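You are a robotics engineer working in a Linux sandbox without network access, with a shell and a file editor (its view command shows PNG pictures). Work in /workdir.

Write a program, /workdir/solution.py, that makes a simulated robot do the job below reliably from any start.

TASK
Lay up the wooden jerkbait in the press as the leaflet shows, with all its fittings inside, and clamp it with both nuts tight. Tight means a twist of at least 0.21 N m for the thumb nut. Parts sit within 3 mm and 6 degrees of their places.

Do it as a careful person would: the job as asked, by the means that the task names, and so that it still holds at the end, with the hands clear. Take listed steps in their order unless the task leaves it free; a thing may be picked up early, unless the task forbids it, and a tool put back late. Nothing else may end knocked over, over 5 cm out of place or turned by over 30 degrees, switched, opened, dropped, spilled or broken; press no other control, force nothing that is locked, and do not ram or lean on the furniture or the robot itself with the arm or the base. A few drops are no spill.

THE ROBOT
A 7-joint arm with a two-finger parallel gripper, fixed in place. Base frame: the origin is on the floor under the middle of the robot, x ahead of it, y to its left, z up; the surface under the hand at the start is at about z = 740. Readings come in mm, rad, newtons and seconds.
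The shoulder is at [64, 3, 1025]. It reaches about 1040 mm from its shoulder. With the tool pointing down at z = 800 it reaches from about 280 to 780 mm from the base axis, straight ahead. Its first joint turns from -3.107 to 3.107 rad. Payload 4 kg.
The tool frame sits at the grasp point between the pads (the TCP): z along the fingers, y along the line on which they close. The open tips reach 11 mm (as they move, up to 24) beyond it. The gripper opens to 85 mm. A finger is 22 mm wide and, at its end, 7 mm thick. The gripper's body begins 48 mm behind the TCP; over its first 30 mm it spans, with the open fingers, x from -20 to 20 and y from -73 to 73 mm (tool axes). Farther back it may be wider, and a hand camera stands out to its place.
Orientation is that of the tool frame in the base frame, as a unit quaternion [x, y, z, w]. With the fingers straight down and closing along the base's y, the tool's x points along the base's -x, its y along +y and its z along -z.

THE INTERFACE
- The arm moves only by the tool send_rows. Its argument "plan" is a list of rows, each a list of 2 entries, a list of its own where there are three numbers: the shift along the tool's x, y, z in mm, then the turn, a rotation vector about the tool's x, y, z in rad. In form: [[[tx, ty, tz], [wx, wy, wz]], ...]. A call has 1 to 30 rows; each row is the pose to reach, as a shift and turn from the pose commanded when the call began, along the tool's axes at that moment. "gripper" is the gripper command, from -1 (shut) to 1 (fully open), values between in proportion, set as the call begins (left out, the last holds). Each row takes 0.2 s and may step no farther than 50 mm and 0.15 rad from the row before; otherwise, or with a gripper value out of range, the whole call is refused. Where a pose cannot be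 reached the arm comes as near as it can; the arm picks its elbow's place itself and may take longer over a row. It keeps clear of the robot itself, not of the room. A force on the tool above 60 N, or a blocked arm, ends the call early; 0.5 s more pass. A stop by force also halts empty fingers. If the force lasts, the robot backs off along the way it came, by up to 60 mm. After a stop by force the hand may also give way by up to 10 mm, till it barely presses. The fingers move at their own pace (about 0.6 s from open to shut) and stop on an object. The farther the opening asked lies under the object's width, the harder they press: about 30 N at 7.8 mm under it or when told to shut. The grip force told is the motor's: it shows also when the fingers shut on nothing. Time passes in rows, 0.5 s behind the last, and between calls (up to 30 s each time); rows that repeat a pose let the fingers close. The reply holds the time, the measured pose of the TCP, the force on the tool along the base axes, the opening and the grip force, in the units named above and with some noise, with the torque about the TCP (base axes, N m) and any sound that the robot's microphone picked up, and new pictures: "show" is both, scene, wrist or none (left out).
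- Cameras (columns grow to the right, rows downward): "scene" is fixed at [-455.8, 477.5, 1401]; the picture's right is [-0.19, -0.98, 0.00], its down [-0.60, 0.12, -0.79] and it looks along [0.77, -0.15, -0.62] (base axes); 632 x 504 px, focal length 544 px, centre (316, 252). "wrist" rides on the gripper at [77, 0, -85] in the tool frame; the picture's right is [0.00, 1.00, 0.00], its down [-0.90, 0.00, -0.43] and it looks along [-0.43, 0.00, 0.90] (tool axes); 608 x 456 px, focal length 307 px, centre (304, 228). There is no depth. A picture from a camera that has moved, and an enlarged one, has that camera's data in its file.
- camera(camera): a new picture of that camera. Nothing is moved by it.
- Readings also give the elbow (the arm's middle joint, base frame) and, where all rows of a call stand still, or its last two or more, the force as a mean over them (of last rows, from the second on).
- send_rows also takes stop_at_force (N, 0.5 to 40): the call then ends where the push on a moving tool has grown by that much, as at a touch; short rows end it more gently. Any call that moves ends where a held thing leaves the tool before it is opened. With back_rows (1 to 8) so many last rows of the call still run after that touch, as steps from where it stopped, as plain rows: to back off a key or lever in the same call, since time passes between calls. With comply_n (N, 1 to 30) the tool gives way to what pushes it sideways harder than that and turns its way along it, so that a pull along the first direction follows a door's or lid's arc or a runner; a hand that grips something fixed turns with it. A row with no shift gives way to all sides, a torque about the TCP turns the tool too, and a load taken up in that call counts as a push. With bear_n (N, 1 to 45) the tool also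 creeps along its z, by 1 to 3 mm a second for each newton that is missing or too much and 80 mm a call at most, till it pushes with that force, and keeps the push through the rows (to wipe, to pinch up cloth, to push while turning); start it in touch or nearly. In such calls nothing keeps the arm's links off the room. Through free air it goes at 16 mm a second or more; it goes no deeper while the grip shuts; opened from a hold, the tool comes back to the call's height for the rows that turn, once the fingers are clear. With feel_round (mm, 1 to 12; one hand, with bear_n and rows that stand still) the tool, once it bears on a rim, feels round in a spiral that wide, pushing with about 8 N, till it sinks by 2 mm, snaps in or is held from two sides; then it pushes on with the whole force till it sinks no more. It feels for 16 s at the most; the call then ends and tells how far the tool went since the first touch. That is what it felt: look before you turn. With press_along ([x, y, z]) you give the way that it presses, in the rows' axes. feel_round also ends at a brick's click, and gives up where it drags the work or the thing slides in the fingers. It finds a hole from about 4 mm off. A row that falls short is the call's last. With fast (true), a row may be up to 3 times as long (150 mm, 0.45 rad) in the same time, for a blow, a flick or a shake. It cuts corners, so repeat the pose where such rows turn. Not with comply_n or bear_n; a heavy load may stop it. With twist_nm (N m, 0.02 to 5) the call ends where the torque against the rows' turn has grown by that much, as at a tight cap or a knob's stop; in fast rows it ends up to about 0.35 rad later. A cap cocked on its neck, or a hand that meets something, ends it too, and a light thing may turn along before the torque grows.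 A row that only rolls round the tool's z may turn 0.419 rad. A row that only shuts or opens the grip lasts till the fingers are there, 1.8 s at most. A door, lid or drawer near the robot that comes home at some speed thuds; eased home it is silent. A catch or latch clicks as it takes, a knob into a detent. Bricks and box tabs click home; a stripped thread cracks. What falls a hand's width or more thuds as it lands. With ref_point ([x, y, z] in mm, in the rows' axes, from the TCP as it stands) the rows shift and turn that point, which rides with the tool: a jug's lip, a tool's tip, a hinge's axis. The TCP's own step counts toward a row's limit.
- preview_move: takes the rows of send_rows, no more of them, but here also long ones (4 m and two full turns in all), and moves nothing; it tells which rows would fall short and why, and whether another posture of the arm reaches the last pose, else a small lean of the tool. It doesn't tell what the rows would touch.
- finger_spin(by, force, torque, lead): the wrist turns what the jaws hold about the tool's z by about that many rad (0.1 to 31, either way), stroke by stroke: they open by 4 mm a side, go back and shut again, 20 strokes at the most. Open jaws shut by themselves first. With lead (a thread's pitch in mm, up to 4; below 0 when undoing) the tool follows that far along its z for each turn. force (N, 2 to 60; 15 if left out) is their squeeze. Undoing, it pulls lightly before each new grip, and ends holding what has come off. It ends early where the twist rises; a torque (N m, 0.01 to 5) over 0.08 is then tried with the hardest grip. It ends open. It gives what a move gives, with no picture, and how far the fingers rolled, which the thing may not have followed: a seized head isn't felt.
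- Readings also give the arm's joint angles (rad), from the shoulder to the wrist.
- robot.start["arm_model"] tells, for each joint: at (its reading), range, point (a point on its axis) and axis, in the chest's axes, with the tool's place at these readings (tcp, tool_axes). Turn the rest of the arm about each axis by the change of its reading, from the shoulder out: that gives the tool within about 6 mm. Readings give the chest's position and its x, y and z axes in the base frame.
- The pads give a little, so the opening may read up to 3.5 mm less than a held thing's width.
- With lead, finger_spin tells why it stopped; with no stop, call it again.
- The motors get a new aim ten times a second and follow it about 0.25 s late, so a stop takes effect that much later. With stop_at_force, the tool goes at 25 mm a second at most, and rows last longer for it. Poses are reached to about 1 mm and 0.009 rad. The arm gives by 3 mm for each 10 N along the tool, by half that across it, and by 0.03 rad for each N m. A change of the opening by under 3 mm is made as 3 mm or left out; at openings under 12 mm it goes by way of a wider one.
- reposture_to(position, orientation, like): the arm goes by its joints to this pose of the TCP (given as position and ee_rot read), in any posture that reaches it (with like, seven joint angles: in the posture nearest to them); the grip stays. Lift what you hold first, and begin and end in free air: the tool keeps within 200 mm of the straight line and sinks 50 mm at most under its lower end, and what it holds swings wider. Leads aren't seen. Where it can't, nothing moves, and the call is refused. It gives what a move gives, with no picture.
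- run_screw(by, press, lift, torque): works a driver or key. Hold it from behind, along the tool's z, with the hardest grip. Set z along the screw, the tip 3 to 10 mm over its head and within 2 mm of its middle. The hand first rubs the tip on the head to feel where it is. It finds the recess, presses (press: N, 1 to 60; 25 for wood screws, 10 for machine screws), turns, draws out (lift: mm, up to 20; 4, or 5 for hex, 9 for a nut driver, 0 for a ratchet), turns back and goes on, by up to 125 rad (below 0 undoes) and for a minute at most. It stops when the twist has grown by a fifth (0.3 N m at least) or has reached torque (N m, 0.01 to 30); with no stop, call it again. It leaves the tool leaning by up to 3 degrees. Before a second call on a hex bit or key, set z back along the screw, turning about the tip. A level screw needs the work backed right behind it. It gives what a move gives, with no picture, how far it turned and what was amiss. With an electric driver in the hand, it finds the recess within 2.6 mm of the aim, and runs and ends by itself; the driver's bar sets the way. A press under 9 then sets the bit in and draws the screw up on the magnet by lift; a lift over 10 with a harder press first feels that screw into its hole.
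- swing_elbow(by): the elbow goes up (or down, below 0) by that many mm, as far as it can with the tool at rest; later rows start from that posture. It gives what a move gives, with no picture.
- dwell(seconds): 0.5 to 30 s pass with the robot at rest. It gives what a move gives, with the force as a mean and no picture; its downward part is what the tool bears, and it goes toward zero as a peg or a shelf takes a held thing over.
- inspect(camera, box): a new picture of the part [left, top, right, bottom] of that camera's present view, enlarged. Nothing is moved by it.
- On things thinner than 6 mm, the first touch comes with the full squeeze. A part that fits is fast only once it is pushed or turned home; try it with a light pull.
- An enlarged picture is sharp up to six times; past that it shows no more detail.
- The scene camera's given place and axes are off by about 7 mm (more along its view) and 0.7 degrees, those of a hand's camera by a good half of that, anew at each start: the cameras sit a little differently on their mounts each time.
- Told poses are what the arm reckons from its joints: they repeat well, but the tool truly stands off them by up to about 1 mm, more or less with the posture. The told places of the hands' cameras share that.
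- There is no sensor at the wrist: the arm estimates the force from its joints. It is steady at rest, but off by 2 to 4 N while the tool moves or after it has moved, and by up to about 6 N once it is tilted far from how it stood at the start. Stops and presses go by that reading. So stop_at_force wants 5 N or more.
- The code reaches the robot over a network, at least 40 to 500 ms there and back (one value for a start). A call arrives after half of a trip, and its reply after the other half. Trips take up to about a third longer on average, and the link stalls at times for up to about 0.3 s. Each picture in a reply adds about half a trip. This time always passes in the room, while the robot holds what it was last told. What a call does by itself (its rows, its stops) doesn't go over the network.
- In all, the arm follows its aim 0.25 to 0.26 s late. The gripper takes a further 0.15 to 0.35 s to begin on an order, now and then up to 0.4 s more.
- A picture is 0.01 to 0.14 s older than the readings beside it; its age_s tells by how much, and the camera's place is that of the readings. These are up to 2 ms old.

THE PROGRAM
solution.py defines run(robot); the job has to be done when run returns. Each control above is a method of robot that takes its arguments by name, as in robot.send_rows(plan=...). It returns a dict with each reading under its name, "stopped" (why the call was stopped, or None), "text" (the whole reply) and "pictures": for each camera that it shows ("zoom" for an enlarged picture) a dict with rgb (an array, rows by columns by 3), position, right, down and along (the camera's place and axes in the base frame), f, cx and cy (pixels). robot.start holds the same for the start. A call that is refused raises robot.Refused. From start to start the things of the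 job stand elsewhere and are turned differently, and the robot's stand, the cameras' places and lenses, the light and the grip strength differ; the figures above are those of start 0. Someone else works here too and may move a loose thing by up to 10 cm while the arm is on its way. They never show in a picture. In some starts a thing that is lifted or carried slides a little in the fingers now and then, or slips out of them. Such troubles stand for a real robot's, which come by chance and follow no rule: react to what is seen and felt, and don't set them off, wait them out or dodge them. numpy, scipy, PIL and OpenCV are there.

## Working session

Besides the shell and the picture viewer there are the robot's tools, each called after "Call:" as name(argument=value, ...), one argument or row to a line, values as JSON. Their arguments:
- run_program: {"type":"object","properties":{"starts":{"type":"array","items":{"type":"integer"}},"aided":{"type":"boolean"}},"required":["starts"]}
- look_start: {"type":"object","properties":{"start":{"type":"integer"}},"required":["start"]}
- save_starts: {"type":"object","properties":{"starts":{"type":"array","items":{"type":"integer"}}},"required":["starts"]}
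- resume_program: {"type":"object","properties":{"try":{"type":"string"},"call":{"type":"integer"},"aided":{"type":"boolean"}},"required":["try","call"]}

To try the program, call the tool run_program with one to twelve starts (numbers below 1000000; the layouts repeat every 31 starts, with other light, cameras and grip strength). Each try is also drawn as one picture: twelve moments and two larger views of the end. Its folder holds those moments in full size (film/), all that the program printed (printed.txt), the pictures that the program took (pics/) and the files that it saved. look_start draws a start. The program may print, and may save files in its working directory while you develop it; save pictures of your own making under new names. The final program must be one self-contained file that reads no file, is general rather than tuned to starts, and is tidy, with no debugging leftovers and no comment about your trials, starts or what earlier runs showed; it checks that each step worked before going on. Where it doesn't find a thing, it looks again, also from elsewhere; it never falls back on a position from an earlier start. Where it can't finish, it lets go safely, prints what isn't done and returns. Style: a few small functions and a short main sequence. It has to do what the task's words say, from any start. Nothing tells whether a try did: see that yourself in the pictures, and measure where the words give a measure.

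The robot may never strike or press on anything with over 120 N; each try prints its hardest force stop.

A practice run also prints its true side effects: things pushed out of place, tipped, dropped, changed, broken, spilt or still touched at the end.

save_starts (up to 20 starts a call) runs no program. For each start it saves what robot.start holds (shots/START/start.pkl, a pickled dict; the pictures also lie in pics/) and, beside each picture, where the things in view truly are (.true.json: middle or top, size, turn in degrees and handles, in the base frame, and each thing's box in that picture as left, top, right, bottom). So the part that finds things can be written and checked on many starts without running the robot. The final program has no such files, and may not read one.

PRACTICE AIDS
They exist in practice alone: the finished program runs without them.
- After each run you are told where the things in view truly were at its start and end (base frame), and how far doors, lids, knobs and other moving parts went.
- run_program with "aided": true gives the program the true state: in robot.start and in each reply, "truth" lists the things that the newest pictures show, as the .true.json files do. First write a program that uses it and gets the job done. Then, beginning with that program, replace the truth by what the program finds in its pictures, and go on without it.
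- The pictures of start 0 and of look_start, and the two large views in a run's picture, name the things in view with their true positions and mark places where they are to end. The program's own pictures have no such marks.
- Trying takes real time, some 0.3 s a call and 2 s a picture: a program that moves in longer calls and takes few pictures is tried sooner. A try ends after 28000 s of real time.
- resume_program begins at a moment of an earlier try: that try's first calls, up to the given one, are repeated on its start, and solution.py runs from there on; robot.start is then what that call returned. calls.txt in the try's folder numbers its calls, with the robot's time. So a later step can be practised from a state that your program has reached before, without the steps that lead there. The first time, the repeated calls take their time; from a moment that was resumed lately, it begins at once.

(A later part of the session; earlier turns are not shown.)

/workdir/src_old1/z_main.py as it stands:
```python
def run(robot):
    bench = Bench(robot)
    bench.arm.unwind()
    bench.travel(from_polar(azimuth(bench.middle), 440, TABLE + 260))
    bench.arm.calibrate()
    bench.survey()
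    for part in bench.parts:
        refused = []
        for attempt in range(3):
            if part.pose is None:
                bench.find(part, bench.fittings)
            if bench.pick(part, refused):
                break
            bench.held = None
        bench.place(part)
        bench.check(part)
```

```bash
cd /workdir && cat src/f_job.py src/z_main.py
```

```text
# ---------------------------------------------------------------- the job

CARRY = TABLE + 140     # the height of the TCP on the way
LEAD = 1.25             # of the studs' thread
TWIST = 0.3             # N m on the nuts


class Bench:
    """The arm and all that it knows about the table."""

    def __init__(self, robot):
        self.arm = Arm(robot)
        self.press, self.parts = bill_of_parts()
        self.leaflet = np.empty((0, 3))
        self.held = self.grasp = self.taken_at = None
        eye = robot.start["pictures"]["scene"]
        self.middle = eye["position"] + eye["along"] * (TABLE - eye["position"][2]) / eye["along"][2]

    # ------------------------------------------------------------ moving and looking

    def travel(self, goal):
        """Up, across over everything on the table, and down."""
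        start = self.arm.aim
        far = norm(goal[:3, 3] - start[:3, 3]) > 170 or norm(turn_of(inv(goal) @ start)) > 0.3
        self.arm.move(*[at(z=CARRY - T[2, 3]) @ T for T in (start, goal) if far and T[2, 3] < CARRY], goal)

    def past_load(self, view):
        """Blank out of a view what the hand holds."""
        if self.held and not isinstance(self.held, Harness):
            points = self.held.points
            view.hide(apply(self.arm.tool @ inv(self.grasp), points + 1.5 * unit(points - points.mean(0))))
        return view

    def watch(self, points, zoom=1.5):
        centre = points.mean(0)
        return self.arm.look(self.arm.box_round(np.vstack([centre + (points - centre) * zoom, centre - 18, centre + 18])))

    def watch_from_two_sides(self, tool, points, zoom=1.5):
        """Two pictures of these points, from either side of the way in to the tool pose."""
        stands = [within_reach(above(tool, x, y)) for x, y in [(-15, 65), (-15, -65), (-75, 0), (0, 35), (0, -35)]]
        obstacles = self.obstacles([self.held])
        stands = [T for T in stands if clearance(T, 85, obstacles) > 12] + [above(tool)]
        pair = max(itertools.combinations_with_replacement(stands, 2), key=lambda pair: norm(pair[0] - pair[1]))
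        views = []
        for T in sorted(pair, key=lambda T: norm(T - self.arm.aim)):
            self.travel(T)
            views.append(self.past_load(self.watch(points, zoom)))
        return views

    def look_down_on(self, spots):
        """Sharp pictures of the table from above each (azimuth, radius)."""
        views = []
        for az, r in spots:
            self.travel(from_polar(az, np.clip(r - 90, 400, 610), TABLE + 275) @ pitched(0.5 if r > 640 else 0.42))
            views += [self.past_load(view) for view in self.arm.look_in_tiles()]
        return views

    def sweep(self, shift=0.0):
        az = azimuth(self.middle) + shift
        return self.look_down_on([(az + turn, r) for turn, r in
                                  [(0.87, 660), (0.44, 620), (0, 580), (-0.38, 600), (-0.77, 580)]])

    def look_round(self, centre, spread):
        az, r = azimuth(centre), radius(centre)
        return self.look_down_on([(az - spread / r, r + spread), (az + spread / r, r + spread), (az, r - spread)])

    # ------------------------------------------------------------ finding

    def search(self, parts, views, centre, reach, effort=1):
        """Give each of the parts the best place among the views that no other part has."""
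        areas = {cell: Area(views, centre, reach + 100 * (cell > 1), cell) for cell in {part.cell for part in parts}}
        found = [(*entry, part) for part in parts for entry in sightings(part, areas[part.cell], self.vacant, effort)]
        for score, T, part in sorted(found, key=lambda entry: -entry[0]):
            if part.pose is None and score > part.least and self.vacant(part, T):
                part.pose = T
                log("found", part.name, round(score, 2), T[:3, 3], round(tilt(T), 2))

    def vacant(self, part, T):
        """Whether the part could be at this pose, given where the other things are."""
        if part is self.press:
            return True
        if part.symmetric and self.press.pose is not None:
            x, y, z = apply(inv(self.press.pose) @ T, part.points.mean(0))
            if abs(x) < 115 and abs(y) < 36 and z < -9:
                return False
        rivals = [other for other in self.parts if other.pose is not None and other.symmetric == part.symmetric
                  and (other.symmetric or not other.placed)]
        return all(norm(other.pose[:3, 3] - T[:3, 3]) > (other.width + part.width) / 2.5 for other in rivals)

    def find(self, part):
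        """Look for a part from above where it was, then farther round, then all over the table."""
        near = self.middle if part.last_seen is None else part.last_seen
        log("find", part.name, near)
        for look, centre, reach in [(lambda: self.look_round(near, 50), near, 200),
                                    (lambda: self.look_round(near, 130), near, 330),
                                    (lambda: self.sweep(0.15), self.middle, 520)]:
            self.search([part], look(), centre, reach, effort=3)
            if part.pose is not None:
                return
        raise Trouble(f"I can't find the {part.name}")

    def survey(self):
        """Find the press, the leaflet and the parts; the small ones lie between the bar and the press."""
        self.arm.unwind()
        self.travel(from_polar(azimuth(self.middle), 440, TABLE + 260))
        self.arm.calibrate()
        views = self.sweep()
        self.search([self.press] + [part for part in self.parts if not part.symmetric], views, self.middle, 520)
        bar = next(part for part in self.parts if isinstance(part, Bar))
        for part in (self.press, bar):
            if part.pose is None:
                self.find(part)
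        self.find_leaflet(views)
        fittings = bar.pose[:3, 3] + 110 * unit(self.press.pose[:3, 3] - bar.pose[:3, 3])
        small = [part for part in self.parts if part.symmetric]
        for part in small:
            part.lose(fittings)
        self.search(small, views[8:] + self.look_round(fittings, 60), fittings, 280)

    def find_leaflet(self, views):
        """The leaflet stands behind the press, and the hand has to stay off it."""
        az, r = azimuth(self.press.pose[:3, 3]), radius(self.press.pose[:3, 3])
        area = Area(views, from_polar(az, r + 200, 0)[:3, 3], 330, 2.0)
        guesses = area.candidates(LEAFLET_FOOT, at(z=TABLE), az - np.pi / 2 + np.arange(-0.7, 0.7, 0.015), 6)
        fits = [fit(views, LEAFLET_EDGES, T, (15, 10, 1, 0.001, 0.001, 0.05), 10) for T in guesses]
        score, T = max(((support(views, LEAFLET_EDGES, T, 0.5), T) for T in fits), key=lambda pair: pair[0])
        log("leaflet", round(score, 2), T[:3, 3])
        if score > Part.least:
            self.leaflet = apply(T, LEAFLET_SHEET)

    def confirm(self, part, views, edges=None):
        """Correct where a part is thought to be, or give its place up if the views don't show it there."""
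        score, T = refine(part, views, part.pose, edges)
        log("  confirm", part.name, round(score, 2), "shift", T[:3, 3] - part.pose[:3, 3], "at", T[:3, 3], "tilt", round(tilt(T), 3))
        if score < part.least or likeness(part, views[-1:], T, edges=edges) < 0.4 * score:
            part.doubt()
            raise Trouble(f"the {part.name} is not where I expected it")
        part.pose = T

    def locate_host(self, part, views):
        """Measure the press, with all that is in it, by the edges round the part's seat."""
        host = part.host
        score, T = refine(host, views, host.pose, part.landmarks)
        log("  host", host.name, round(score, 2), round(likeness(host, views[-1:], T, edges=part.landmarks), 2), "shift", T[:3, 3] - host.pose[:3, 3], "at", T[:3, 3], "tilt", round(tilt(T), 3))
        if score > host.least:
            self.shift_press(T @ inv(host.pose))
        return score > host.least

    def shift_press(self, change):
        for part in [self.press] + [part for part in self.parts if part.placed]:
            part.pose = change @ part.pose

    def find_press_again(self):
        """With the lure in it the press looks the same from both ends; it has turned the shorter way."""
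        press, before = self.press, self.press.pose
        press.lose(before[:3, 3])
        try:
            self.find(press)
            change = press.pose @ inv(before)
        finally:
            press.pose = before
        if change[0, 0] < 0 and self.parts[0].placed:
            change = change @ before @ at(yaw=np.pi) @ inv(before)
        self.shift_press(change)

    # ------------------------------------------------------------ planning

    def obstacles(self, but):
        return np.vstack([self.leaflet] + [apply(part.pose, part.points) for part in [self.press] + self.parts
                                           if part.pose is not None and part not in but])

    def best_seat(self, part, grasp):
        """Of the ways in which the part may go in, the easiest with this grasp, and its awkwardness."""
        obstacles = self.obstacles([part, part.host]) if isinstance(part, Peg) else self.leaflet
        return min(((awkwardness(part.tool_at(seat, grasp), part.width + 5, obstacles), seat) for seat in part.seats()),
                   key=lambda pair: pair[0])

    def choose_grasp(self, part):
        """The easiest grasp, counting how it will do at the press."""
        obstacles, at_press, best = self.obstacles([part]), {}, (np.inf, None, None)
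        for T in part.equal_poses():
            for grasp in grasps(part, T):
                tool = T @ grasp
                cost = awkwardness(at(z=part.leeway) @ tool, opening(part), obstacles) + part.handicap(grasp)
                cost += 3 * sum(alike(tool, bad) for bad in part.bad_grasps)
                if cost < best[0]:
                    kind = (grasp[2] if part.symmetric else grasp).round(2).tobytes()
                    if kind not in at_press:
                        at_press[kind] = self.best_seat(part, part.squeezed(grasp))[0]
                    best = min(best, (cost + at_press[kind], T, grasp), key=lambda option: option[0])
        if best[0] == np.inf:
            part.doubt()
            raise Trouble(f"I can't get at the {part.name}")
        _, part.pose, grasp = best
        return grasp

    # ------------------------------------------------------------ picking and placing

    def pick(self, part):
        arm = self.arm
        arm.keep_posture()
        grasp = self.choose_grasp(part)
        log("pick", part.name, to_polar(part.pose @ grasp), "grasp", grasp[:3, 3], round(tilt(grasp), 2), np.array(arm.reply["joint angles"]))
        arm.grip(opening(part) if part.symmetric else 85)
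        views = self.watch_from_two_sides(part.pose @ grasp, apply(part.pose, part.points))
        self.confirm(part, views)
        grasp = self.choose_grasp(part)
        body = apply(inv(grasp), part.points)
        close = at(z=body[abs(body[:, 0]) < 25, 2].min() - tip_depth(part.width) - 8)
        self.travel(above(part.pose @ grasp))
        arm.move(part.pose @ grasp @ close, gripper=opening(part) / 42.5 - 1)
        self.confirm(part, views + [self.watch(apply(part.pose, part.points))])
        tool = part.pose @ grasp
        arm.move(tool @ close)
        if arm.feel_to(tool, 8, 3) > 2 + part.leeway:
            part.bad_grasps.append(tool)
            raise Trouble(f"the fingers don't get down beside the {part.name}")
        self.grasp, self.taken_at = part.squeezed(inv(part.pose) @ arm.tool), arm.aim
        self.grasp[:3, 3] -= self.grasp[:3, 1] * (self.grasp[:3, 3] @ self.grasp[:3, 1])
        arm.grip(0)
        log("  width", arm.width, arm.reply["finger_force"])
        if not self.grips(part):
            part.bad_grasps.append(tool)
            raise Trouble(f"the fingers have missed the {part.name}")
        self.held = part
        if arm.move(at(z=15) @ tool, step=5, stop_at_force=15):
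            raise Trouble(f"the {part.name} is stuck")
        arm.move(above(tool), step=25)

    def grips(self, part):
        return max(part.width - 3.6, 0.3 * part.width) < self.arm.width < part.width + 1.5

    def check_load(self, *also):
        """See that the part is still in the hand, and how it sits there; returns the view."""
        part, arm = self.held, self.arm
        if not self.grips(part):
            raise Trouble(f"the {part.name} has left the fingers")
        view = self.watch(np.vstack([apply(arm.tool @ inv(self.grasp), part.points), *also]))
        self.grasp = part.squeezed(regauge(part, view, arm.tool, self.grasp))
        return self.past_load(view)

    def line_up(self, part):
        """Carry the part to the press and look at its seat; returns the seat and the views."""
        for _ in range(3):
            cost, seat = self.best_seat(part, self.grasp)
            if cost == np.inf:
                raise Trouble(f"I can't reach the place of the {part.name} with this grasp")
            tool, target = part.tool_at(seat, self.grasp, part.entry), apply(part.host.pose @ seat, part.points)
            log("place", part.name, to_polar(tool))
            views = self.watch_from_two_sides(tool, target, 4 if part.symmetric else 1.5)
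            if self.locate_host(part, views):
                return seat, views
            self.find_press_again()
        raise Trouble(f"I can't make out the place of the {part.name}")

    def place(self, part):
        """Put the part in; where it meets a rim, look again and try a little to either side."""
        arm = self.arm
        seat, views = self.line_up(part)
        self.check_load()
        arm.move(above(part.tool_at(seat, self.grasp, part.entry)), part.tool_at(seat, self.grasp, part.entry + 25))
        for nudge in (0, 0, 1.5, -1.5):
            arm.move(part.tool_at(seat, self.grasp, part.entry + 8), step=8)
            self.locate_host(part, views + [self.check_load(apply(part.host.pose @ seat, part.points))])
            aimed = seat @ at(*nudge * unit(np.cross(self.grasp[:3, 1], UP)))
            arm.move(part.tool_at(aimed, self.grasp, part.entry + 3))
            if arm.feel_to(part.tool_at(aimed, self.grasp), 10) < max(2.7, part.entry / 3):
                if isinstance(part, Nut):
                    self.start_on_thread(part)
                return self.let_go()
        raise Trouble(f"the {part.name} won't go in")

    def let_go(self):
        part, arm = self.held, self.arm
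        part.pose, self.held = arm.tool @ inv(self.grasp), None
        arm.grip(max(part.width + 5, 13))
        arm.move(at(z=15) @ arm.aim, above(arm.aim), step=15)

    def check(self, part):
        """Look whether the part sits in its place."""
        seat = part.nearest_seat()
        middle = seat[:3, 3]
        tool = from_polar(azimuth(middle), radius(middle) - 10, middle[2] + 30) @ pitched(0.3 + 0.15 * (radius(middle) > 720))
        views = self.watch_from_two_sides(tool, apply(seat, part.points), 3 if part.symmetric else 1.2)
        self.locate_host(part, views)
        part.pose = max(part.pose, part.nearest_seat(), key=lambda T: refine(part, views, T, part.showing)[0])
        self.confirm(part, views, part.showing)
        log("CHECK", part.name, round(part.offset(), 2), (inv(part.host.pose @ part.seat) @ part.pose)[:3, 3])
        return part.sits()

    # ------------------------------------------------------------ the nuts

    def stroke(self, nut, poses):
        """Turn the nut through these tool poses, following its thread; returns how far, and whether it got tight."""
        arm, start = self.arm, self.arm.tool
        room = max((inv(nut.host.pose @ nut.seat) @ nut.pose)[2, 3], 0)
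        stopped = arm.follow([at(z=-min(LEAD * 0.14 * k / (2 * np.pi), room)) @ T for k, T in enumerate(poses)], twist_nm=TWIST)
        angle = -turn_of(arm.tool @ inv(start))[2]
        nut.pose = at(z=-min(LEAD * angle / (2 * np.pi), room)) @ nut.pose
        log("  stroke", round(angle, 2), stopped, round(room, 1), arm.width, np.array(arm.reply["joint angles"][:3]))
        return stopped and angle < 0.45

    def start_on_thread(self, nut):
        grasp, obstacles = self.grasp, self.leaflet
        nut.pose = at(z=-1) @ self.arm.tool @ inv(grasp)
        poses = (at(*nut.pose[:3, 3], -a) @ at(*-nut.pose[:3, 3]) @ nut.pose @ grasp for a in np.arange(0, 1.3, 0.14))
        self.stroke(nut, list(itertools.takewhile(lambda T: reachable(T) and clearance(T, 40, obstacles) > 5, poses)) or [self.arm.aim])

    def tighten(self, nut):
        """Run the nut down, stroke by stroke, until it has twice stopped the wrist with the twist asked for."""
        arm = self.arm
        nut.pose = nut.host.pose @ nut.seat @ at(z=(inv(nut.host.pose @ nut.seat) @ nut.pose)[2, 3])

        def arc(pitch):
            centre = at(*nut.pose[:3, 3], azimuth(nut.pose[:3, 3]))
            grasp = nut.grasp(centre, nut.holds[0], DOWN @ pitched(pitch))
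            return [T for T in (centre @ at(yaw=a) @ grasp for a in np.arange(1.26, -1.3, -0.14)) if reachable(T)]

        pitch = max((0, 0.15, 0.3, 0.42), key=lambda pitch: len(arc(pitch)) - 12 * pitch)
        poses = arc(pitch)
        if len(poses) < 5:
            raise Trouble(f"I have no room to turn the {nut.name}")
        arm.keep_posture()
        arm.grip(nut.width + 10)
        self.travel(above(poses[len(poses) // 2]))
        if arm.feel_to(poses[len(poses) // 2], 8, 8) > 3:
            raise Trouble(f"the fingers don't get down beside the {nut.name}")
        stalls = 0
        for _ in range(8 + 400 // len(poses)):
            poses = arc(pitch)
            self.swing_to(poses, 0)
            arm.grip(0)
            if not self.grips(nut):
                raise Trouble(f"the {nut.name} is not on its stud")
            stalls = stalls + 1 if self.stroke(nut, poses) else 0
            arm.grip(nut.width + 10)
            if stalls == 2:
                self.swing_to(poses, len(poses) // 2)
                return arm.move(above(arm.aim), step=25)
        raise Trouble(f"the {nut.name} doesn't get tight")

    def swing_to(self, poses, goal):
        """Go along an arc of poses, from the nearest one to the one with this index."""
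        here = int(np.argmin([norm(turn_of(inv(T) @ self.arm.aim)) for T in poses]))
        self.arm.follow([poses[k] for k in np.linspace(here, goal, abs(goal - here) + 1).round().astype(int)] + [poses[goal]])

    # ------------------------------------------------------------ the steps of the leaflet

    def install(self, part):
        """Bring the part into its place and see that it is there."""
        if part.pose is None:
            self.find(part)
        if not part.sits() and not (isinstance(part, Nut) and part.on_stud()):
            self.pick(part)
            self.place(part)
        if isinstance(part, Nut):
            self.tighten(part)
        if not self.check(part):
            raise Trouble(f"the {part.name} does not sit in its place")
        part.placed = True

    def recover(self):
        """Lay what is still held back where it came from, open the hand and rise."""
        arm, part = self.arm, self.held
        if part and self.grips(part):
            with contextlib.suppress(Trouble):
                arm.move(at(z=25) @ arm.aim, step=10)
                self.travel(above(self.taken_at))
                arm.move(at(z=15) @ self.taken_at)
                arm.feel_to(self.taken_at, 8)
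                self.let_go()
        if self.held:
            self.held = None
            part.lose(arm.tool[:3, 3])
        with contextlib.suppress(Trouble):
            arm.grip(max(arm.width + 5, 14))
            if arm.aim[2, 3] < CARRY - 40:
                arm.move(at(z=15) @ arm.aim, above(arm.aim), step=15)
        arm.keep_posture()

    def persist(self, step, *arguments, attempts=8):
        """Do a step, starting it afresh after any trouble."""
        for attempt in range(attempts):
            try:
                return step(*arguments)
            except Trouble as trouble:
                log("TROUBLE", trouble)
                self.recover()
                if attempt == attempts - 1:
                    raise

    def withdraw(self):
        with contextlib.suppress(Trouble):
            self.travel(from_polar(azimuth(self.arm.aim[:3, 3]), 430, TABLE + 280))


def opening(part):
    return max(part.width + (9 if part.symmetric else 12), 14)


def run(robot):
    bench = Bench(robot)
    try:
        bench.persist(bench.survey, attempts=2)
        for part in bench.parts:
            bench.persist(bench.install, part)
        bench.persist(bench.tighten, bench.parts[-2], attempts=2)
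        print("The jerkbait is laid up and both nuts are tight.")
    except Trouble as trouble:
        left = [part.name for part in bench.parts if not part.placed]
        print(f"Stopped: {trouble}. Not done: {', '.join(left) or 'the last check of the nuts'}.")
    bench.withdraw()
```

```bash
cd /workdir && cat dev/build.sh dev/recorder.py dev/ed.py dev/dv.py dev/mock.py dev/summ.sh dev/replay.py dev/mounts.py; ls; ls tries 2>/dev/null | tail -30
```

```text
#!/bin/bash
# build.sh [main file] : development build with recorder
cd /workdir; cat src/[a-y]_*.py ${1:-src/z_main.py} dev/recorder.py > solution.py; python3 -m py_compile solution.py


# ---- development recorder
import pickle as _pickle, traceback as _traceback, time as _time
class _Recorder:
    def __init__(self, robot):
        self._robot, self.Refused, self.start, self._f = robot, robot.Refused, robot.start, open("rec.pkl", "wb")
        self.n = 0
        _pickle.dump(robot.start, self._f)
    def __getattr__(self, name):
        def call(**kw):
            self.n += 1
            try:
                r = getattr(self._robot, name)(**kw)
            except self.Refused as e:
                _pickle.dump((name, kw, str(e)), self._f); self._f.flush(); raise
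            c = dict(r); c["pictures"] = {k: {a: b for a, b in p.items() if a != "rgb"} for k, p in (r.get("pictures") or {}).items()}
            _pickle.dump((name, kw, c), self._f); self._f.flush()
            return r
        return call
_run = run
def run(robot):
    global log
    rec = _Recorder(robot); f = open("log.txt", "w")
    def log(*a): print(f"[{rec.n}]", *a, file=f, flush=True)
    np.set_printoptions(suppress=True, precision=2, linewidth=200)
    try: _run(rec)
    except Exception: _traceback.print_exc(limit=-3); _traceback.print_exc(file=f); f.flush()
    print("calls", rec.n, "cpu", round(_time.process_time()))
def sub(path, old, new):
    path='/workdir/src/'+path; s=open(path).read(); assert s.count(old)==1,(path,old,s.count(old)); open(path,'w').write(s.replace(old,new))
def between(path, a, b, new):
    path='/workdir/src/'+path; s=open(path).read(); i=s.index(a); j=s.index(b,i); open(path,'w').write(s[:i]+new+s[j:])
import sys,glob,pickle,time,json,os
sys.path.insert(0,'/workdir/dev')
import numpy as np
np.set_printoptions(suppress=True,precision=2,linewidth=200)
def source(): return ''.join(open(f).read() for f in sorted(glob.glob('/workdir/src/[a-y]_*.py')))
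exec(compile(source(),'lure','exec'),globals())
def load(p): return pickle.load(open(p+'.pkl','rb'))
def axes(pic):
    T=np.eye(4); T[:3,:3]=Rotation.from_matrix(np.c_[pic['right'],pic['down'],pic['along']]).as_matrix(); return T
def oldview(d,mount,width=None):
    tool=axes(d['pic'])@inv(MOUNT); tool[:3,3]=d['pos']; v=View(d['pic'],tool@mount)
    if width is not None:
        for b in hand_boxes(width)[:5]:
            for s in (1,-1): v.hide(apply(tool,corners(b)*(1,s,1)))
    return v
def draw(v,items,scale=1,crop=None,mask=False,tol=.4):
    im=(255*(v.rgb/255.)**.75).astype(np.uint8)[...,::-1].copy()
    if mask: im[v.free==0]//=2; im[v.free==0,0]+=60
    o=0
    if crop is not None:
        c=v.project(crop[0]); w=crop[1]*v.f/norm(v.camera[:3,3]-crop[0]); scale=400/w; o=c-w/2*(1+1j)
        im=cv2.warpAffine(im,np.array([[scale,0,-o.real*scale],[0,scale,-o.imag*scale]]),(400,400),flags=cv2.INTER_CUBIC)
    elif scale!=1: im=cv2.warpAffine(im,np.array([[scale,0,0],[0,scale,0.]]),(int(im.shape[1]*scale),int(im.shape[0]*scale)),flags=cv2.INTER_CUBIC)
    for e,T in items:
        p,uv,n,sl=v.contour(e,T)
        if len(p)<1: continue
        off,w=v.nearest_edges(uv,n,np.hypot(tol*np.median(norm(sl,axis=1)),.6))
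        for q,k in zip((uv-o)*scale,w): cv2.circle(im,(int(q.real*8),int(q.imag*8)),8,(0,int(255*k),int(255*(1-k))),-1,cv2.LINE_AA,3)
    return im
def sheet(ims,cols,name='/workdir/dev/t1.png'):
    h=max(i.shape[0] for i in ims); w=max(i.shape[1] for i in ims)
    ims=[cv2.copyMakeBorder(i,0,h-i.shape[0],0,w-i.shape[1],0) for i in ims]
    while len(ims)%cols: ims.append(ims[0]*0)
    cv2.imwrite(name,np.vstack([np.hstack(ims[i:i+cols]) for i in range(0,len(ims),cols)]))
def desc(T): return f"{T[:3,3].round(1)} yaw {np.degrees(np.arctan2(T[1,0],T[0,0])):.2f} tilt {np.degrees(np.arccos(np.clip(T[2,2],-1,1))):.1f}"
def oldcal(s):
    vs=[]
    for n in ['g1_0','g1_1','g-0.5_0']:
        d=load(f'/workdir/runs/012_start{s}/{n}'); v=View(d['pic'],MOUNT); v.edges=finger_edges(d['extra'][0]); vs.append(v)
    G=[at(*g) for g in itertools.product(np.arange(-6,7,2.),repeat=3)]
    G.sort(key=lambda T:-support(vs,None,T,1.0))
    F=[fit(vs,None,T,(5,5,5,.01,.01,.01),1.5,.05) for T in G[:4]]; S=[support(vs,None,T,.15) for T in F]
    return F,S,vs
def records(run):
    d=f'/workdir/runs/{run}'; f=open(d+'/rec.pkl','rb'); start=pickle.load(f); R=[]
    files=sorted(p for p in glob.glob(d+'/pics/*.png') if not os.path.basename(p).startswith('000_')); 
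    files.sort(key=lambda p:int(os.path.basename(p).split('_')[0])); k=0
    while True:
        try: r=pickle.load(f)
        except EOFError: break
        if isinstance(r[2],dict):
            for name in sorted(r[2]['pictures']): r[2]['pictures'][name]['file']=files[k]; k+=1
        R.append(r)
    return start,R
class Replay:
    class Refused(Exception): pass
    class End(BaseException): pass
    def __init__(s,run,stop=None): s.start,s.R=records(run); s.n=0; s.stop=stop or len(s.R)
    def __getattr__(s,name):
        def call(**kw):
            if s.n>=s.stop: raise s.End('end')
            nm,k0,r=s.R[s.n]; s.n+=1
            if nm!=name: raise s.End(f'diverged at {s.n}: {nm} vs {name}')
            if isinstance(r,str): raise s.Refused(r)
            r=dict(r); r['pictures']={k:dict(p,rgb=cv2.imread(p['file'])[...,::-1].copy()) for k,p in r['pictures'].items()}
            return r
        return call
def truth_of(R):
    out=[]
    for r in R:
        if isinstance(r[2],dict):
            for t in r[2].get('truth') or []:
                if not any(o['name']==t['name'] and norm(np.subtract(o['centre'],t['centre']))<3 for o in out): out.append(t)
    return out
def views_of(run,first=0,last=10**9,mount=None):
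    rp=Replay(run); arm=Arm(rp); arm.mount=mount if mount is not None else pickle.load(open(f'/workdir/runs/{run}/mount.pkl','rb')); out=[]
    for i,(nm,kw,r) in enumerate(rp.R[:last]):
        if isinstance(r,str): continue
        if nm in('inspect','camera'):
            if i+1>=first: rp.n=i; out.append(arm.look(kw.get('box'))); out[-1].call=i+1; out[-1].tool=arm.tool.copy(); out[-1].width=arm.width
        elif 'position' in r: arm.read(r)
    return out
def track(run,name,first,last,rel=True):
    f=open(f'/workdir/runs/{run}/rec.pkl','rb'); pickle.load(f); i=0; prev=None
    while i<last:
        try: n,k,r=pickle.load(f)
        except EOFError: break
        i+=1
        if i>=first and isinstance(r,dict) and 'position' in r:
            T=pose(r['position'],Rotation.from_quat(r['ee_rot']).as_rotvec())
            d=[(t['centre'],t['yaw'],t['tilt'],t['foot_top_z']) for t in r.get('truth') or [] if name in t['name']]
            print(i,T[:3,3],'w',r['grip_width'],'F',r['force'],(r['stopped'] or '')[:45],d if d!=prev else '"'); prev=d
def shots(run,calls,cols=3,size=(608,456)):
    s,R=records(run); ims=[]
    for c in calls:
        r=R[c-1][2]
        if isinstance(r,dict) and r['pictures']:
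            im=cv2.resize(cv2.imread(list(r['pictures'].values())[0]['file']),size); cv2.putText(im,str(c),(5,25),0,1,(0,255,0),2); ims.append(im)
    sheet(ims,cols)
"""kinematic mock: truth for vision, checks rows, reach and clearances"""
from dv import *
import dv
from truth0 import truth0
exec(open('/workdir/src/z_main.py').read(),dv.__dict__)
NAMES={'glue press':'press','grooved lure half':'grooved half','wire harness':'wire harness','large lead weight':'large weight','medium lead weight':'medium weight','small lead weight':'small weight','red rattle':'rattle','plain lure half':'plain half','clamp bar':'clamp bar'}
def world(s,rng):
    W={}; tw={'beech dowel':['head dowel','tail dowel'],'thumb nut':['head nut','tail nut']}; seen=[]
    for t in truth0(s):
        if any(o['name']==t['name'] and norm(np.subtract(o['centre'],t['centre']))<4 for o in seen): continue
        seen.append(t); n=NAMES.get(t['name']) or (tw[t['name']].pop(0) if tw.get(t['name']) else None)
        T=at(*t['centre'],np.radians(t['yaw']))
        if 'leaflet' in t['name']:
            f=T@at(0,-70,0); f[2,3]=TABLE
            if radius(f[:3,3])>radius(T[:3,3]): f=T@at(yaw=np.pi)@at(0,-70,0); f[2,3]=TABLE
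            W['leaflet']=f
        if not n: continue
        if t['tilt']>20: T=T@pitched(np.radians(t['tilt']))
        elif t['tilt']>2: T=T@rolled(np.radians(t['tilt']))
        W[n]=T@{'press':at(z=-5),'grooved half':at(z=8.5),'wire harness':at(y=17.3),'plain half':at(z=-8.5),'clamp bar':at(z=-8)}.get(n,at(z=-8.5) if 'nut' in n else at())
    return W
class Mock:
    class Refused(Exception): pass
    def __init__(m,s):
        m.start=pickle.load(open(f'/workdir/shots/{s}/start.pkl','rb')); m.W=world(s,np.random.default_rng(s)); m.T=pose(m.start['position'],Rotation.from_quat(m.start['ee_rot']).as_rotvec())
        m.w=85; m.held=None; m.n=0; m.t=0; m.notes={}; m.turn={}
    def reply(m,stop=None): m.n+=1; return {'position':m.T[:3,3].tolist(),'ee_rot':Rotation.from_matrix(m.T[:3,:3]).as_quat().tolist(),'grip_width':m.w,'finger_force':0,'force':[0,0,0],'stopped':stop,'joint angles':[0]*7}
    def reposture_to(m,position,orientation,like): m.T=pose(position,Rotation.from_quat(orientation).as_rotvec()); return m.reply()
    def note(m,k,v):
        k=(k,m.phase); m.notes[k]=min(m.notes.get(k,1e9),round(float(v),1))
    def send_rows(m,plan,gripper=None,twist_nm=None,**kw):
        assert 1<=len(plan)<=30; b=m.b; m.t+=.2*len(plan)+.7
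        P={p.name:p for p in [b.press]+b.parts}
        if gripper is not None:
            w=(gripper+1)*42.5; m.w=w
            if w>0 and m.held and not isinstance(m.held[0],dv.Nut) and norm((m.W["press"]@m.held[0].seat-m.W[m.held[0].name])[:3,3])<9 and m.held[0].entry<12: m.W[m.held[0].name]=m.W["press"]@m.held[0].seat
            if w>0: m.held=None
            else:
                tip=apply(m.T,(0,0,18)); p=m.part
                if norm(apply(m.W[p.name],p.holds)-tip,axis=1).min()<18: m.held=(p,inv(m.T)@m.W[p.name]); m.w=p.width
        T0=m.T; last=np.eye(4)
        for sh,tu in plan:
            S=pose(sh,tu); d=inv(last)@S
            if norm(d[:3,3])>50 or norm(turn_of(d))>.15: raise m.Refused(f'row too long {norm(d[:3,3])} {norm(turn_of(d))}')
            last=S; prev=m.T; m.T=T0@S
            if twist_nm and m.held:
                m.turn[m.held[0].name]=m.turn.get(m.held[0].name,0)+abs(turn_of(m.T@inv(prev))[2])
                if m.turn[m.held[0].name]>39: m.W[m.held[0].name]=m.W['press']@m.held[0].seat; m.held=(m.held[0],inv(m.T)@m.W[m.held[0].name]); return m.reply('the torque grew by the amount asked')
            if not reachable(m.T) and 270.5<norm(wrist_of(m.T))<726.5: m.note('unreach',-norm(m.T[:3,3]-309.5*m.T[:3,2]-SHOULDER))
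            if len(b.leaflet):
                c=clearance(m.T,m.w,b.leaflet)
                if m.held: c=min(c,norm(apply(m.T@m.held[1],m.held[0].points[::9])[:,None]-b.leaflet,axis=2).min())
                if c<15: m.note('leaflet',c)
            obs=[apply(T,P[n].points) for n,T in m.W.items() if n in P and P[n] is not m.part]
            c=clearance(m.T,m.w,np.vstack(obs))
            if c<0 and m.phase[-3:] not in ("nut","alf"): m.note('hand',c)
            if m.held: m.W[m.held[0].name]=m.T@m.held[1]
        return m.reply()
class V:
    def hide(s,*a): pass
def trial(s,verbose=False,edit=None):
    m=Mock(s); m.part=None; m.phase='survey'; L=[]
    if edit: edit(m.W)
    dv.log=lambda *a: L.append(' '.join(map(str,a)))
    b=dv.Bench(m); m.b=b
    dv.Arm.look=lambda s,box=None: V(); dv.Arm.calibrate=lambda s: None
    dv.refine=lambda part,views,guess,edges=None: (.7,(m.W[part.name]@(DOWN if isinstance(part,dv.Peg) and m.W[part.name][:3,2]@guess[:3,2]<0 else at())).copy()); dv.likeness=lambda *a,**k: .7
    dv.regauge=lambda part,view,tool,grasp: grasp
    def search(self,parts,*a):
        for p in parts:
            if p.name in m.W: p.pose=m.W[p.name].copy()
    dv.Bench.search=search
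    def fl(self,v): 
        if 'leaflet' in m.W: self.leaflet=apply(m.W['leaflet'],LEAFLET_SHEET)
    dv.Bench.find_leaflet=fl
    if 'clamp bar' not in m.W: m.W['clamp bar']=at(620,-30,755,.8)
    b.survey(); out=[]
    for p in b.parts:
        m.part=p; m.phase=p.name
        if p.name not in m.W or (p.host.name not in m.W): m.W[p.name]=m.W['press']@p.seat; p.pose=m.W[p.name].copy(); p.placed=True; out.append('-'); continue
        try: b.install(p); out.append('+')
        except dv.Trouble as e: out.append(f'[{p.name}: {e}]'); m.held=b.held=None; m.W[p.name]=m.W['press']@p.seat; p.pose=m.W[p.name].copy(); p.placed=True; b.arm.unwind()
    print(s,''.join(out),'calls',m.n,'t',round(m.t),m.notes,flush=True)
    if verbose: print('\n'.join(l for l in L if l.startswith(('pick','place','CHECK'))))
if __name__=='__main__':
    for s in [int(a) for a in sys.argv[1:] if a!='v'] or range(31): trial(s,'v' in sys.argv)
#!/bin/bash
for d in /workdir/runs/$1_*; do echo "== $(basename $d): $(grep CHECK $d/log.txt | sed -E 's/.*CHECK [a-z ]+ ([0-9.]+) .*/\1/' | tr '\n' ' ')"; grep "TROUBLE\|\] find\|Error" $d/log.txt | cut -c1-130 | sed -E 's/^\[[0-9]+\] (TROUBLE I can.t get at)/\1/' | uniq; done
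from dv import *
import dv
exec(open('/workdir/src/z_main.py').read(),dv.__dict__)
def replay(name,stop=None,first=0):
    rp=Replay(name,stop); dv.log=lambda *a: rp.n>=first and print(f'[{rp.n}]',*a)
    box={}; init=dv.Bench.__init__
    def grab(self,r): box['b']=self; init(self,r)
    dv.Bench.__init__=grab
    try: dv.run(rp)
    except rp.End as e: print(e)
    dv.Bench.__init__=init
    return box['b']
if __name__=='__main__':
    replay(sys.argv[1],None,int(sys.argv[2]) if len(sys.argv)>2 else 0)
from dv import *
import dv
dv.log=lambda *a:None
for d in sorted(glob.glob('/workdir/runs/%s_*'%sys.argv[1])):
    run=os.path.basename(d)
    if os.path.exists(d+'/mount.pkl'): continue
    rp=Replay(run); arm=Arm(rp)
    k=[i for i,r in enumerate(rp.R) if r[0]=='inspect'][0]-1
    for r in rp.R[:k]:
        if isinstance(r[2],dict) and 'position' in r[2]: arm.read(r[2])
    arm.forget_aim(); rp.n=k; arm.calibrate(); pickle.dump(arm.mount,open(d+'/mount.pkl','wb')); print(run,(inv(MOUNT)@arm.mount)[:3,3])
__pycache__
dev
pics
runs
shots
solution.py
src
src_old1
src_old2
start0
```

View /workdir/start0/pics/000_scene.png

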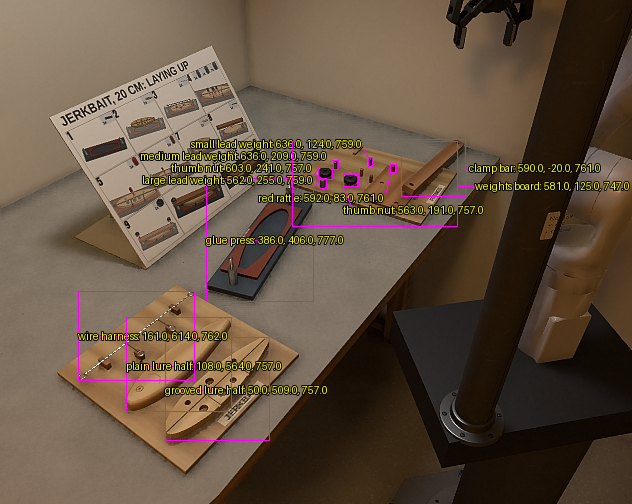

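```bash
cd /workdir && ls runs | tr '\n' ' '; echo; grep -n "TROUBLE" runs/018_start50/log.txt | head -20; sed -n '/pick large/,$p' runs/018_start50/log.txt | cut -c1-200 | head -70
```

```text
002_start1 004_start5 005_start5 006_start5 007_start5 008_start14 008_start19 008_start2 008_start5 009_start5 010_start5 011_start5 012_start0 012_start19 012_start27 012_start28 012_start30 012_start9 013_start1 013_start16 013_start18 013_start27 013_start28 013_start29 013_start5 013_start9 014_start14 014_start2 015_start14 015_start2 016_start2 017_start35 017_start36 017_start40 017_start44 017_start49 017_start50 017_start51 017_start58 018_start32 018_start34 018_start36 018_start37 018_start38 018_start39 018_start41 018_start42 018_start49 018_start50 
49:[123] TROUBLE stopped in row 3: the held thing left the tool; the commanded pose is now the measured one
58:[153] TROUBLE the arm fell short
65:[181] TROUBLE the fingers don't get down beside the medium weight
70:[194] TROUBLE the fingers don't get down beside the medium weight
75:[207] TROUBLE the fingers don't get down beside the medium weight
80:[220] TROUBLE the fingers don't get down beside the medium weight
85:[233] TROUBLE the fingers don't get down beside the medium weight
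90:[246] TROUBLE the fingers don't get down beside the medium weight
```

```bash
cd /workdir && sed -n '/pick wire/,/pick medium/p' runs/018_start39/log.txt | cut -c1-180 | head -70
```

```text
[80] pick wire harness [  1.3  724.98 781.89   1.12  -0.05  -0.09] grasp [ 2.   -2.03 20.24] 0.1 [ 0.86  0.49  0.06  1.89 -0.17  0.47  0.3 ]
[85]   confirm wire harness 0.63 shift [ 0.24  0.69 -0.78] at [252.74 702.46 760.87] tilt 0.001
[88]   confirm wire harness 0.62 shift [ 0.13 -0.   -0.05] at [252.87 702.46 760.82] tilt 0.001
[90]   feel None short 0.15 [-1.1, -1.2, -0.1]
[91]   width 2.0 17.7
[93] place wire harness [  0.98 548.09 795.05   0.21  -0.     0.  ]
[97]   host grooved half 0.7 0.68 shift [ 0.43 -0.33 -0.84] at [367.16 456.81 771.71] tilt 0.001
[98]   in hand 0.15 0.54 moved [ 0.48 -0.05 -0.03] [71.94 -0.19  3.28]
[101]   in hand 0.15 0.57 moved [-0.27 -0.09  0.12] [-25.99  -0.07   0.45]
[101]   host grooved half 0.67 0.58 shift [-0.06  0.16 -0.08] at [367.11 456.97 771.63] tilt 0.001
[103]   feel None short 0.16 [-1.5, -0.8, -1.1]
[109]   host grooved half 0.76 0.74 shift [-1.52  0.64  0.28] at [365.59 457.61 771.91] tilt 0.0
[109]   confirm wire harness 0.8 shift [ 0.12 -0.05 -3.34] at [367.58 457.28 772.48] tilt 0.091
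[109] CHECK wire harness 5.55 [-0.44  1.97  2.57]
[109] TROUBLE the wire harness does not sit in its place
[110] TROUBLE I can't get at the wire harness
[111] find wire harness [367.58 457.28 772.48]
[126] found wire harness 0.71 [367.36 456.74 772.72] 0.11
[126] pick wire harness [  0.96 502.18 793.69   0.25  -0.01   0.01] grasp [50.    2.03 20.24] 0.1 [ 0.97  0.02  0.    2.05 -0.01  0.65  0.01]
[131]   confirm wire harness 0.63 shift [ 0.27  0.51 -0.8 ] at [367.63 457.25 771.92] tilt 0.102
[131] TROUBLE I can't get at the wire harness
[132] find wire harness [367.63 457.25 771.92]
[147] found wire harness 0.57 [367.4  457.04 772.97] 0.1
[147] pick wire harness [  0.96 502.5  793.91   0.25  -0.     0.01] grasp [50.    2.03 20.24] 0.1 [ 0.93  0.02 -0.04  2.04 -0.    0.66  0.01]
[152]   confirm wire harness 0.65 shift [0.09 0.62 0.21] at [367.49 457.66 773.18] tilt 0.101
[155]   confirm wire harness 0.65 shift [ 0.05  0.16 -0.12] at [367.54 457.82 773.06] tilt 0.102
[157]   feel None short 2.88 [-2.3, -1.6, 3.0]
[158]   width 0.0 13.7
[158] TROUBLE the fingers have missed the wire harness
[160] pick wire harness [  0.96 503.09 793.71   0.25  -0.     0.01] grasp [50.    2.03 20.24] 0.1 [ 0.96  0.73 -0.03  1.37  0.03  1.04  0.21]
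[165]   confirm wire harness 0.52 shift [-1.3   0.87 -1.11] at [366.23 458.7  771.96] tilt 0.0
[165] TROUBLE I can't get at the wire harness
[166] find wire harness [366.23 458.7  771.96]
[181] found wire harness 0.51 [364.71 458.1  769.46] 0.01
[185]   host grooved half 0.75 0.72 shift [-0.01  0.59 -0.08] at [365.58 458.2  771.82] tilt 0.001
[185]   confirm wire harness 0.77 shift [-0.79  0.36 -0.13] at [364.79 458.56 769.69] tilt 0.001
[185] CHECK wire harness 1.2 [-0.04 -0.86 -0.13]
[185] pick medium weight [  0.36 607.16 785.24   0.42  -0.01  -0.  ] grasp [-0.    0.   24.05] 0.0 [ 0.74  0.5  -0.11  1.88  0.02  0.46  0.14]
```

```bash
cd /workdir && sed -n '38,95p' runs/018_start50/log.txt | cut -c1-170
```

```text
[101]   host grooved half 0.83 0.74 shift [-0.08  0.01  0.08] at [380.96 323.69 771.96] tilt 0.0
[103]   feel None short -0.4 [0.7, -0.9, -0.2]
[109]   host grooved half 0.86 0.82 shift [0.31 0.1  0.29] at [381.27 323.79 772.25] tilt 0.0
[109]   confirm wire harness 0.54 shift [ 0.03  0.36 -6.53] at [380.85 324.47 769.43] tilt 0.0
[109] CHECK wire harness 1.18 [ 0.72 -0.33 -0.82]
[109] pick medium weight [  0.33 610.31 784.32  -0.85   0.01  -0.01] grasp [ 0.    0.   24.05] 0.0 [ 0.38  0.36 -0.26  2.17  0.1   0.33  0.1 ]
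[114]   confirm medium weight 0.8 shift [-0.2   0.34 -1.63] at [637.76 196.92 758.65] tilt 0.0
[117]   confirm medium weight 0.73 shift [-0.04 -0.06  0.1 ] at [637.72 196.86 758.74] tilt 0.001
[119]   feel None short 0.01 [0.0, 0.1, 1.7]
[120]   width 11.5 29.6
[122] place medium weight [  0.7  479.1  806.33   0.02   0.    -0.  ]
[123] TROUBLE stopped in row 3: the held thing left the tool; the commanded pose is now the measured one
[124] find medium weight [606.3 211.2 880.3]
[139] found medium weight 0.51 [588.42 177.55 753.84] 1.57
[139] pick medium weight [  0.32 568.91 774.49  -0.39   0.18   0.43] grasp [-20.61   0.01  12.49] 1.1 [ 0.32  0.1  -0.05  1.96  0.01  0.67 -0.01]
[144]   confirm medium weight 0.76 shift [0.1  0.28 1.43] at [588.53 177.83 755.27] tilt 1.568
[147]   confirm medium weight 0.75 shift [ 0.03 -0.01  0.07] at [588.56 177.82 755.34] tilt 1.57
[149]   feel None short 0.42 [-0.4, 0.2, 1.1]
[150]   width 11.3 29.7
[152] place medium weight [  0.74 489.67 794.58  -2.12  -0.94   0.57]
[153] TROUBLE the arm fell short
[156] find medium weight [531.9 294.1 892.1]
[171] found medium weight 0.6 [504.67 198.39 743.81] 1.56
[171] pick medium weight [  0.39 472.43 761.4    0.74   0.52  -0.58] grasp [-17.73   0.05  19.22] 0.8 [ 0.52  0.03 -0.03  2.03 -0.01  0.66  0.02]
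[176]   confirm medium weight 0.67 shift [-0.41  1.55  2.74] at [504.26 199.95 746.55] tilt 1.568
[179]   confirm medium weight 0.72 shift [ 0.08 -0.03  0.05] at [504.33 199.92 746.61] tilt 1.568
[181]   feel stop short 3.03 [1.8, 0.9, 1.5]
[181] TROUBLE the fingers don't get down beside the medium weight
[183] pick medium weight [  0.4  472.65 764.26   0.72   0.51  -0.58] grasp [-17.72  -0.02  19.21] 0.8 [-0.81  0.86 -0.9   2.24 -1.14  0.12  2.44]
[188]   confirm medium weight 0.73 shift [-0.07 -0.03 -0.36] at [504.27 199.89 746.24] tilt 1.563
[192]   confirm medium weight 0.71 shift [-0.06  0.16 -0.34] at [504.2  200.05 745.9 ] tilt 1.562
[194]   feel stop short 5.45 [0.5, -0.8, 1.6]
[194] TROUBLE the fingers don't get down beside the medium weight
[196] pick medium weight [  0.4  472.45 763.46   0.72   0.52  -0.59] grasp [-17.73  -0.02  19.22] 0.8 [-0.12  0.53 -0.14  2.18 -1.24  0.48 -0.87]
[202]   confirm medium weight 0.74 shift [ 0.18 -0.41  0.86] at [504.38 199.64 746.76] tilt 1.568
[205]   confirm medium weight 0.7 shift [-0.1  -0.29  0.28] at [504.28 199.35 747.04] tilt 1.57
[207]   feel None short 2.19 [-0.6, -4.6, 5.4]
[207] TROUBLE the fingers don't get down beside the medium weight
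[210] pick medium weight [  0.4  476.12 766.17  -2.42   0.37  -0.43] grasp [-19.12  -0.02  14.28] 1.0 [ 0.31  0.32 -0.    1.56  0.    1.27 -0.  ]
[215]   confirm medium weight 0.72 shift [-0.08  0.24 -1.02] at [504.2  199.59 746.01] tilt 1.569
[218]   confirm medium weight 0.68 shift [-0.08 -0.04  0.13] at [504.12 199.55 746.14] tilt 1.571
[220]   feel stop short 5.37 [1.1, -0.8, 1.7]
[220] TROUBLE the fingers don't get down beside the medium weight
[222] pick medium weight [  0.4  472.36 763.85   0.73   0.51  -0.58] grasp [-17.7   -0.02  19.19] 0.8 [-0.02  0.52 -0.01  2.17 -1.25  0.54 -0.88]
[228]   confirm medium weight 0.71 shift [0.19 0.28 0.11] at [504.31 199.82 746.25] tilt 1.565
[231]   confirm medium weight 0.74 shift [-0.01 -0.17  0.15] at [504.3  199.66 746.4 ] tilt 1.566
[233]   feel stop short 3.25 [2.5, 0.4, 2.9]
[233] TROUBLE the fingers don't get down beside the medium weight
[236] pick medium weight [  0.4  476.17 765.47  -2.42   0.38  -0.43] grasp [-19.14  -0.02  14.29] 1.0 [ 0.28  0.32 -0.03  1.56  0.01  1.26 -0.  ]
[241]   confirm medium weight 0.72 shift [-0.67 -0.74  0.7 ] at [503.63 198.91 747.1 ] tilt 1.568
[244]   confirm medium weight 0.67 shift [ 0.05  0.07 -0.16] at [503.67 198.98 746.94] tilt 1.57
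[246]   feel stop short 4.35 [0.0, -1.1, 1.8]
[246] TROUBLE the fingers don't get down beside the medium weight
```

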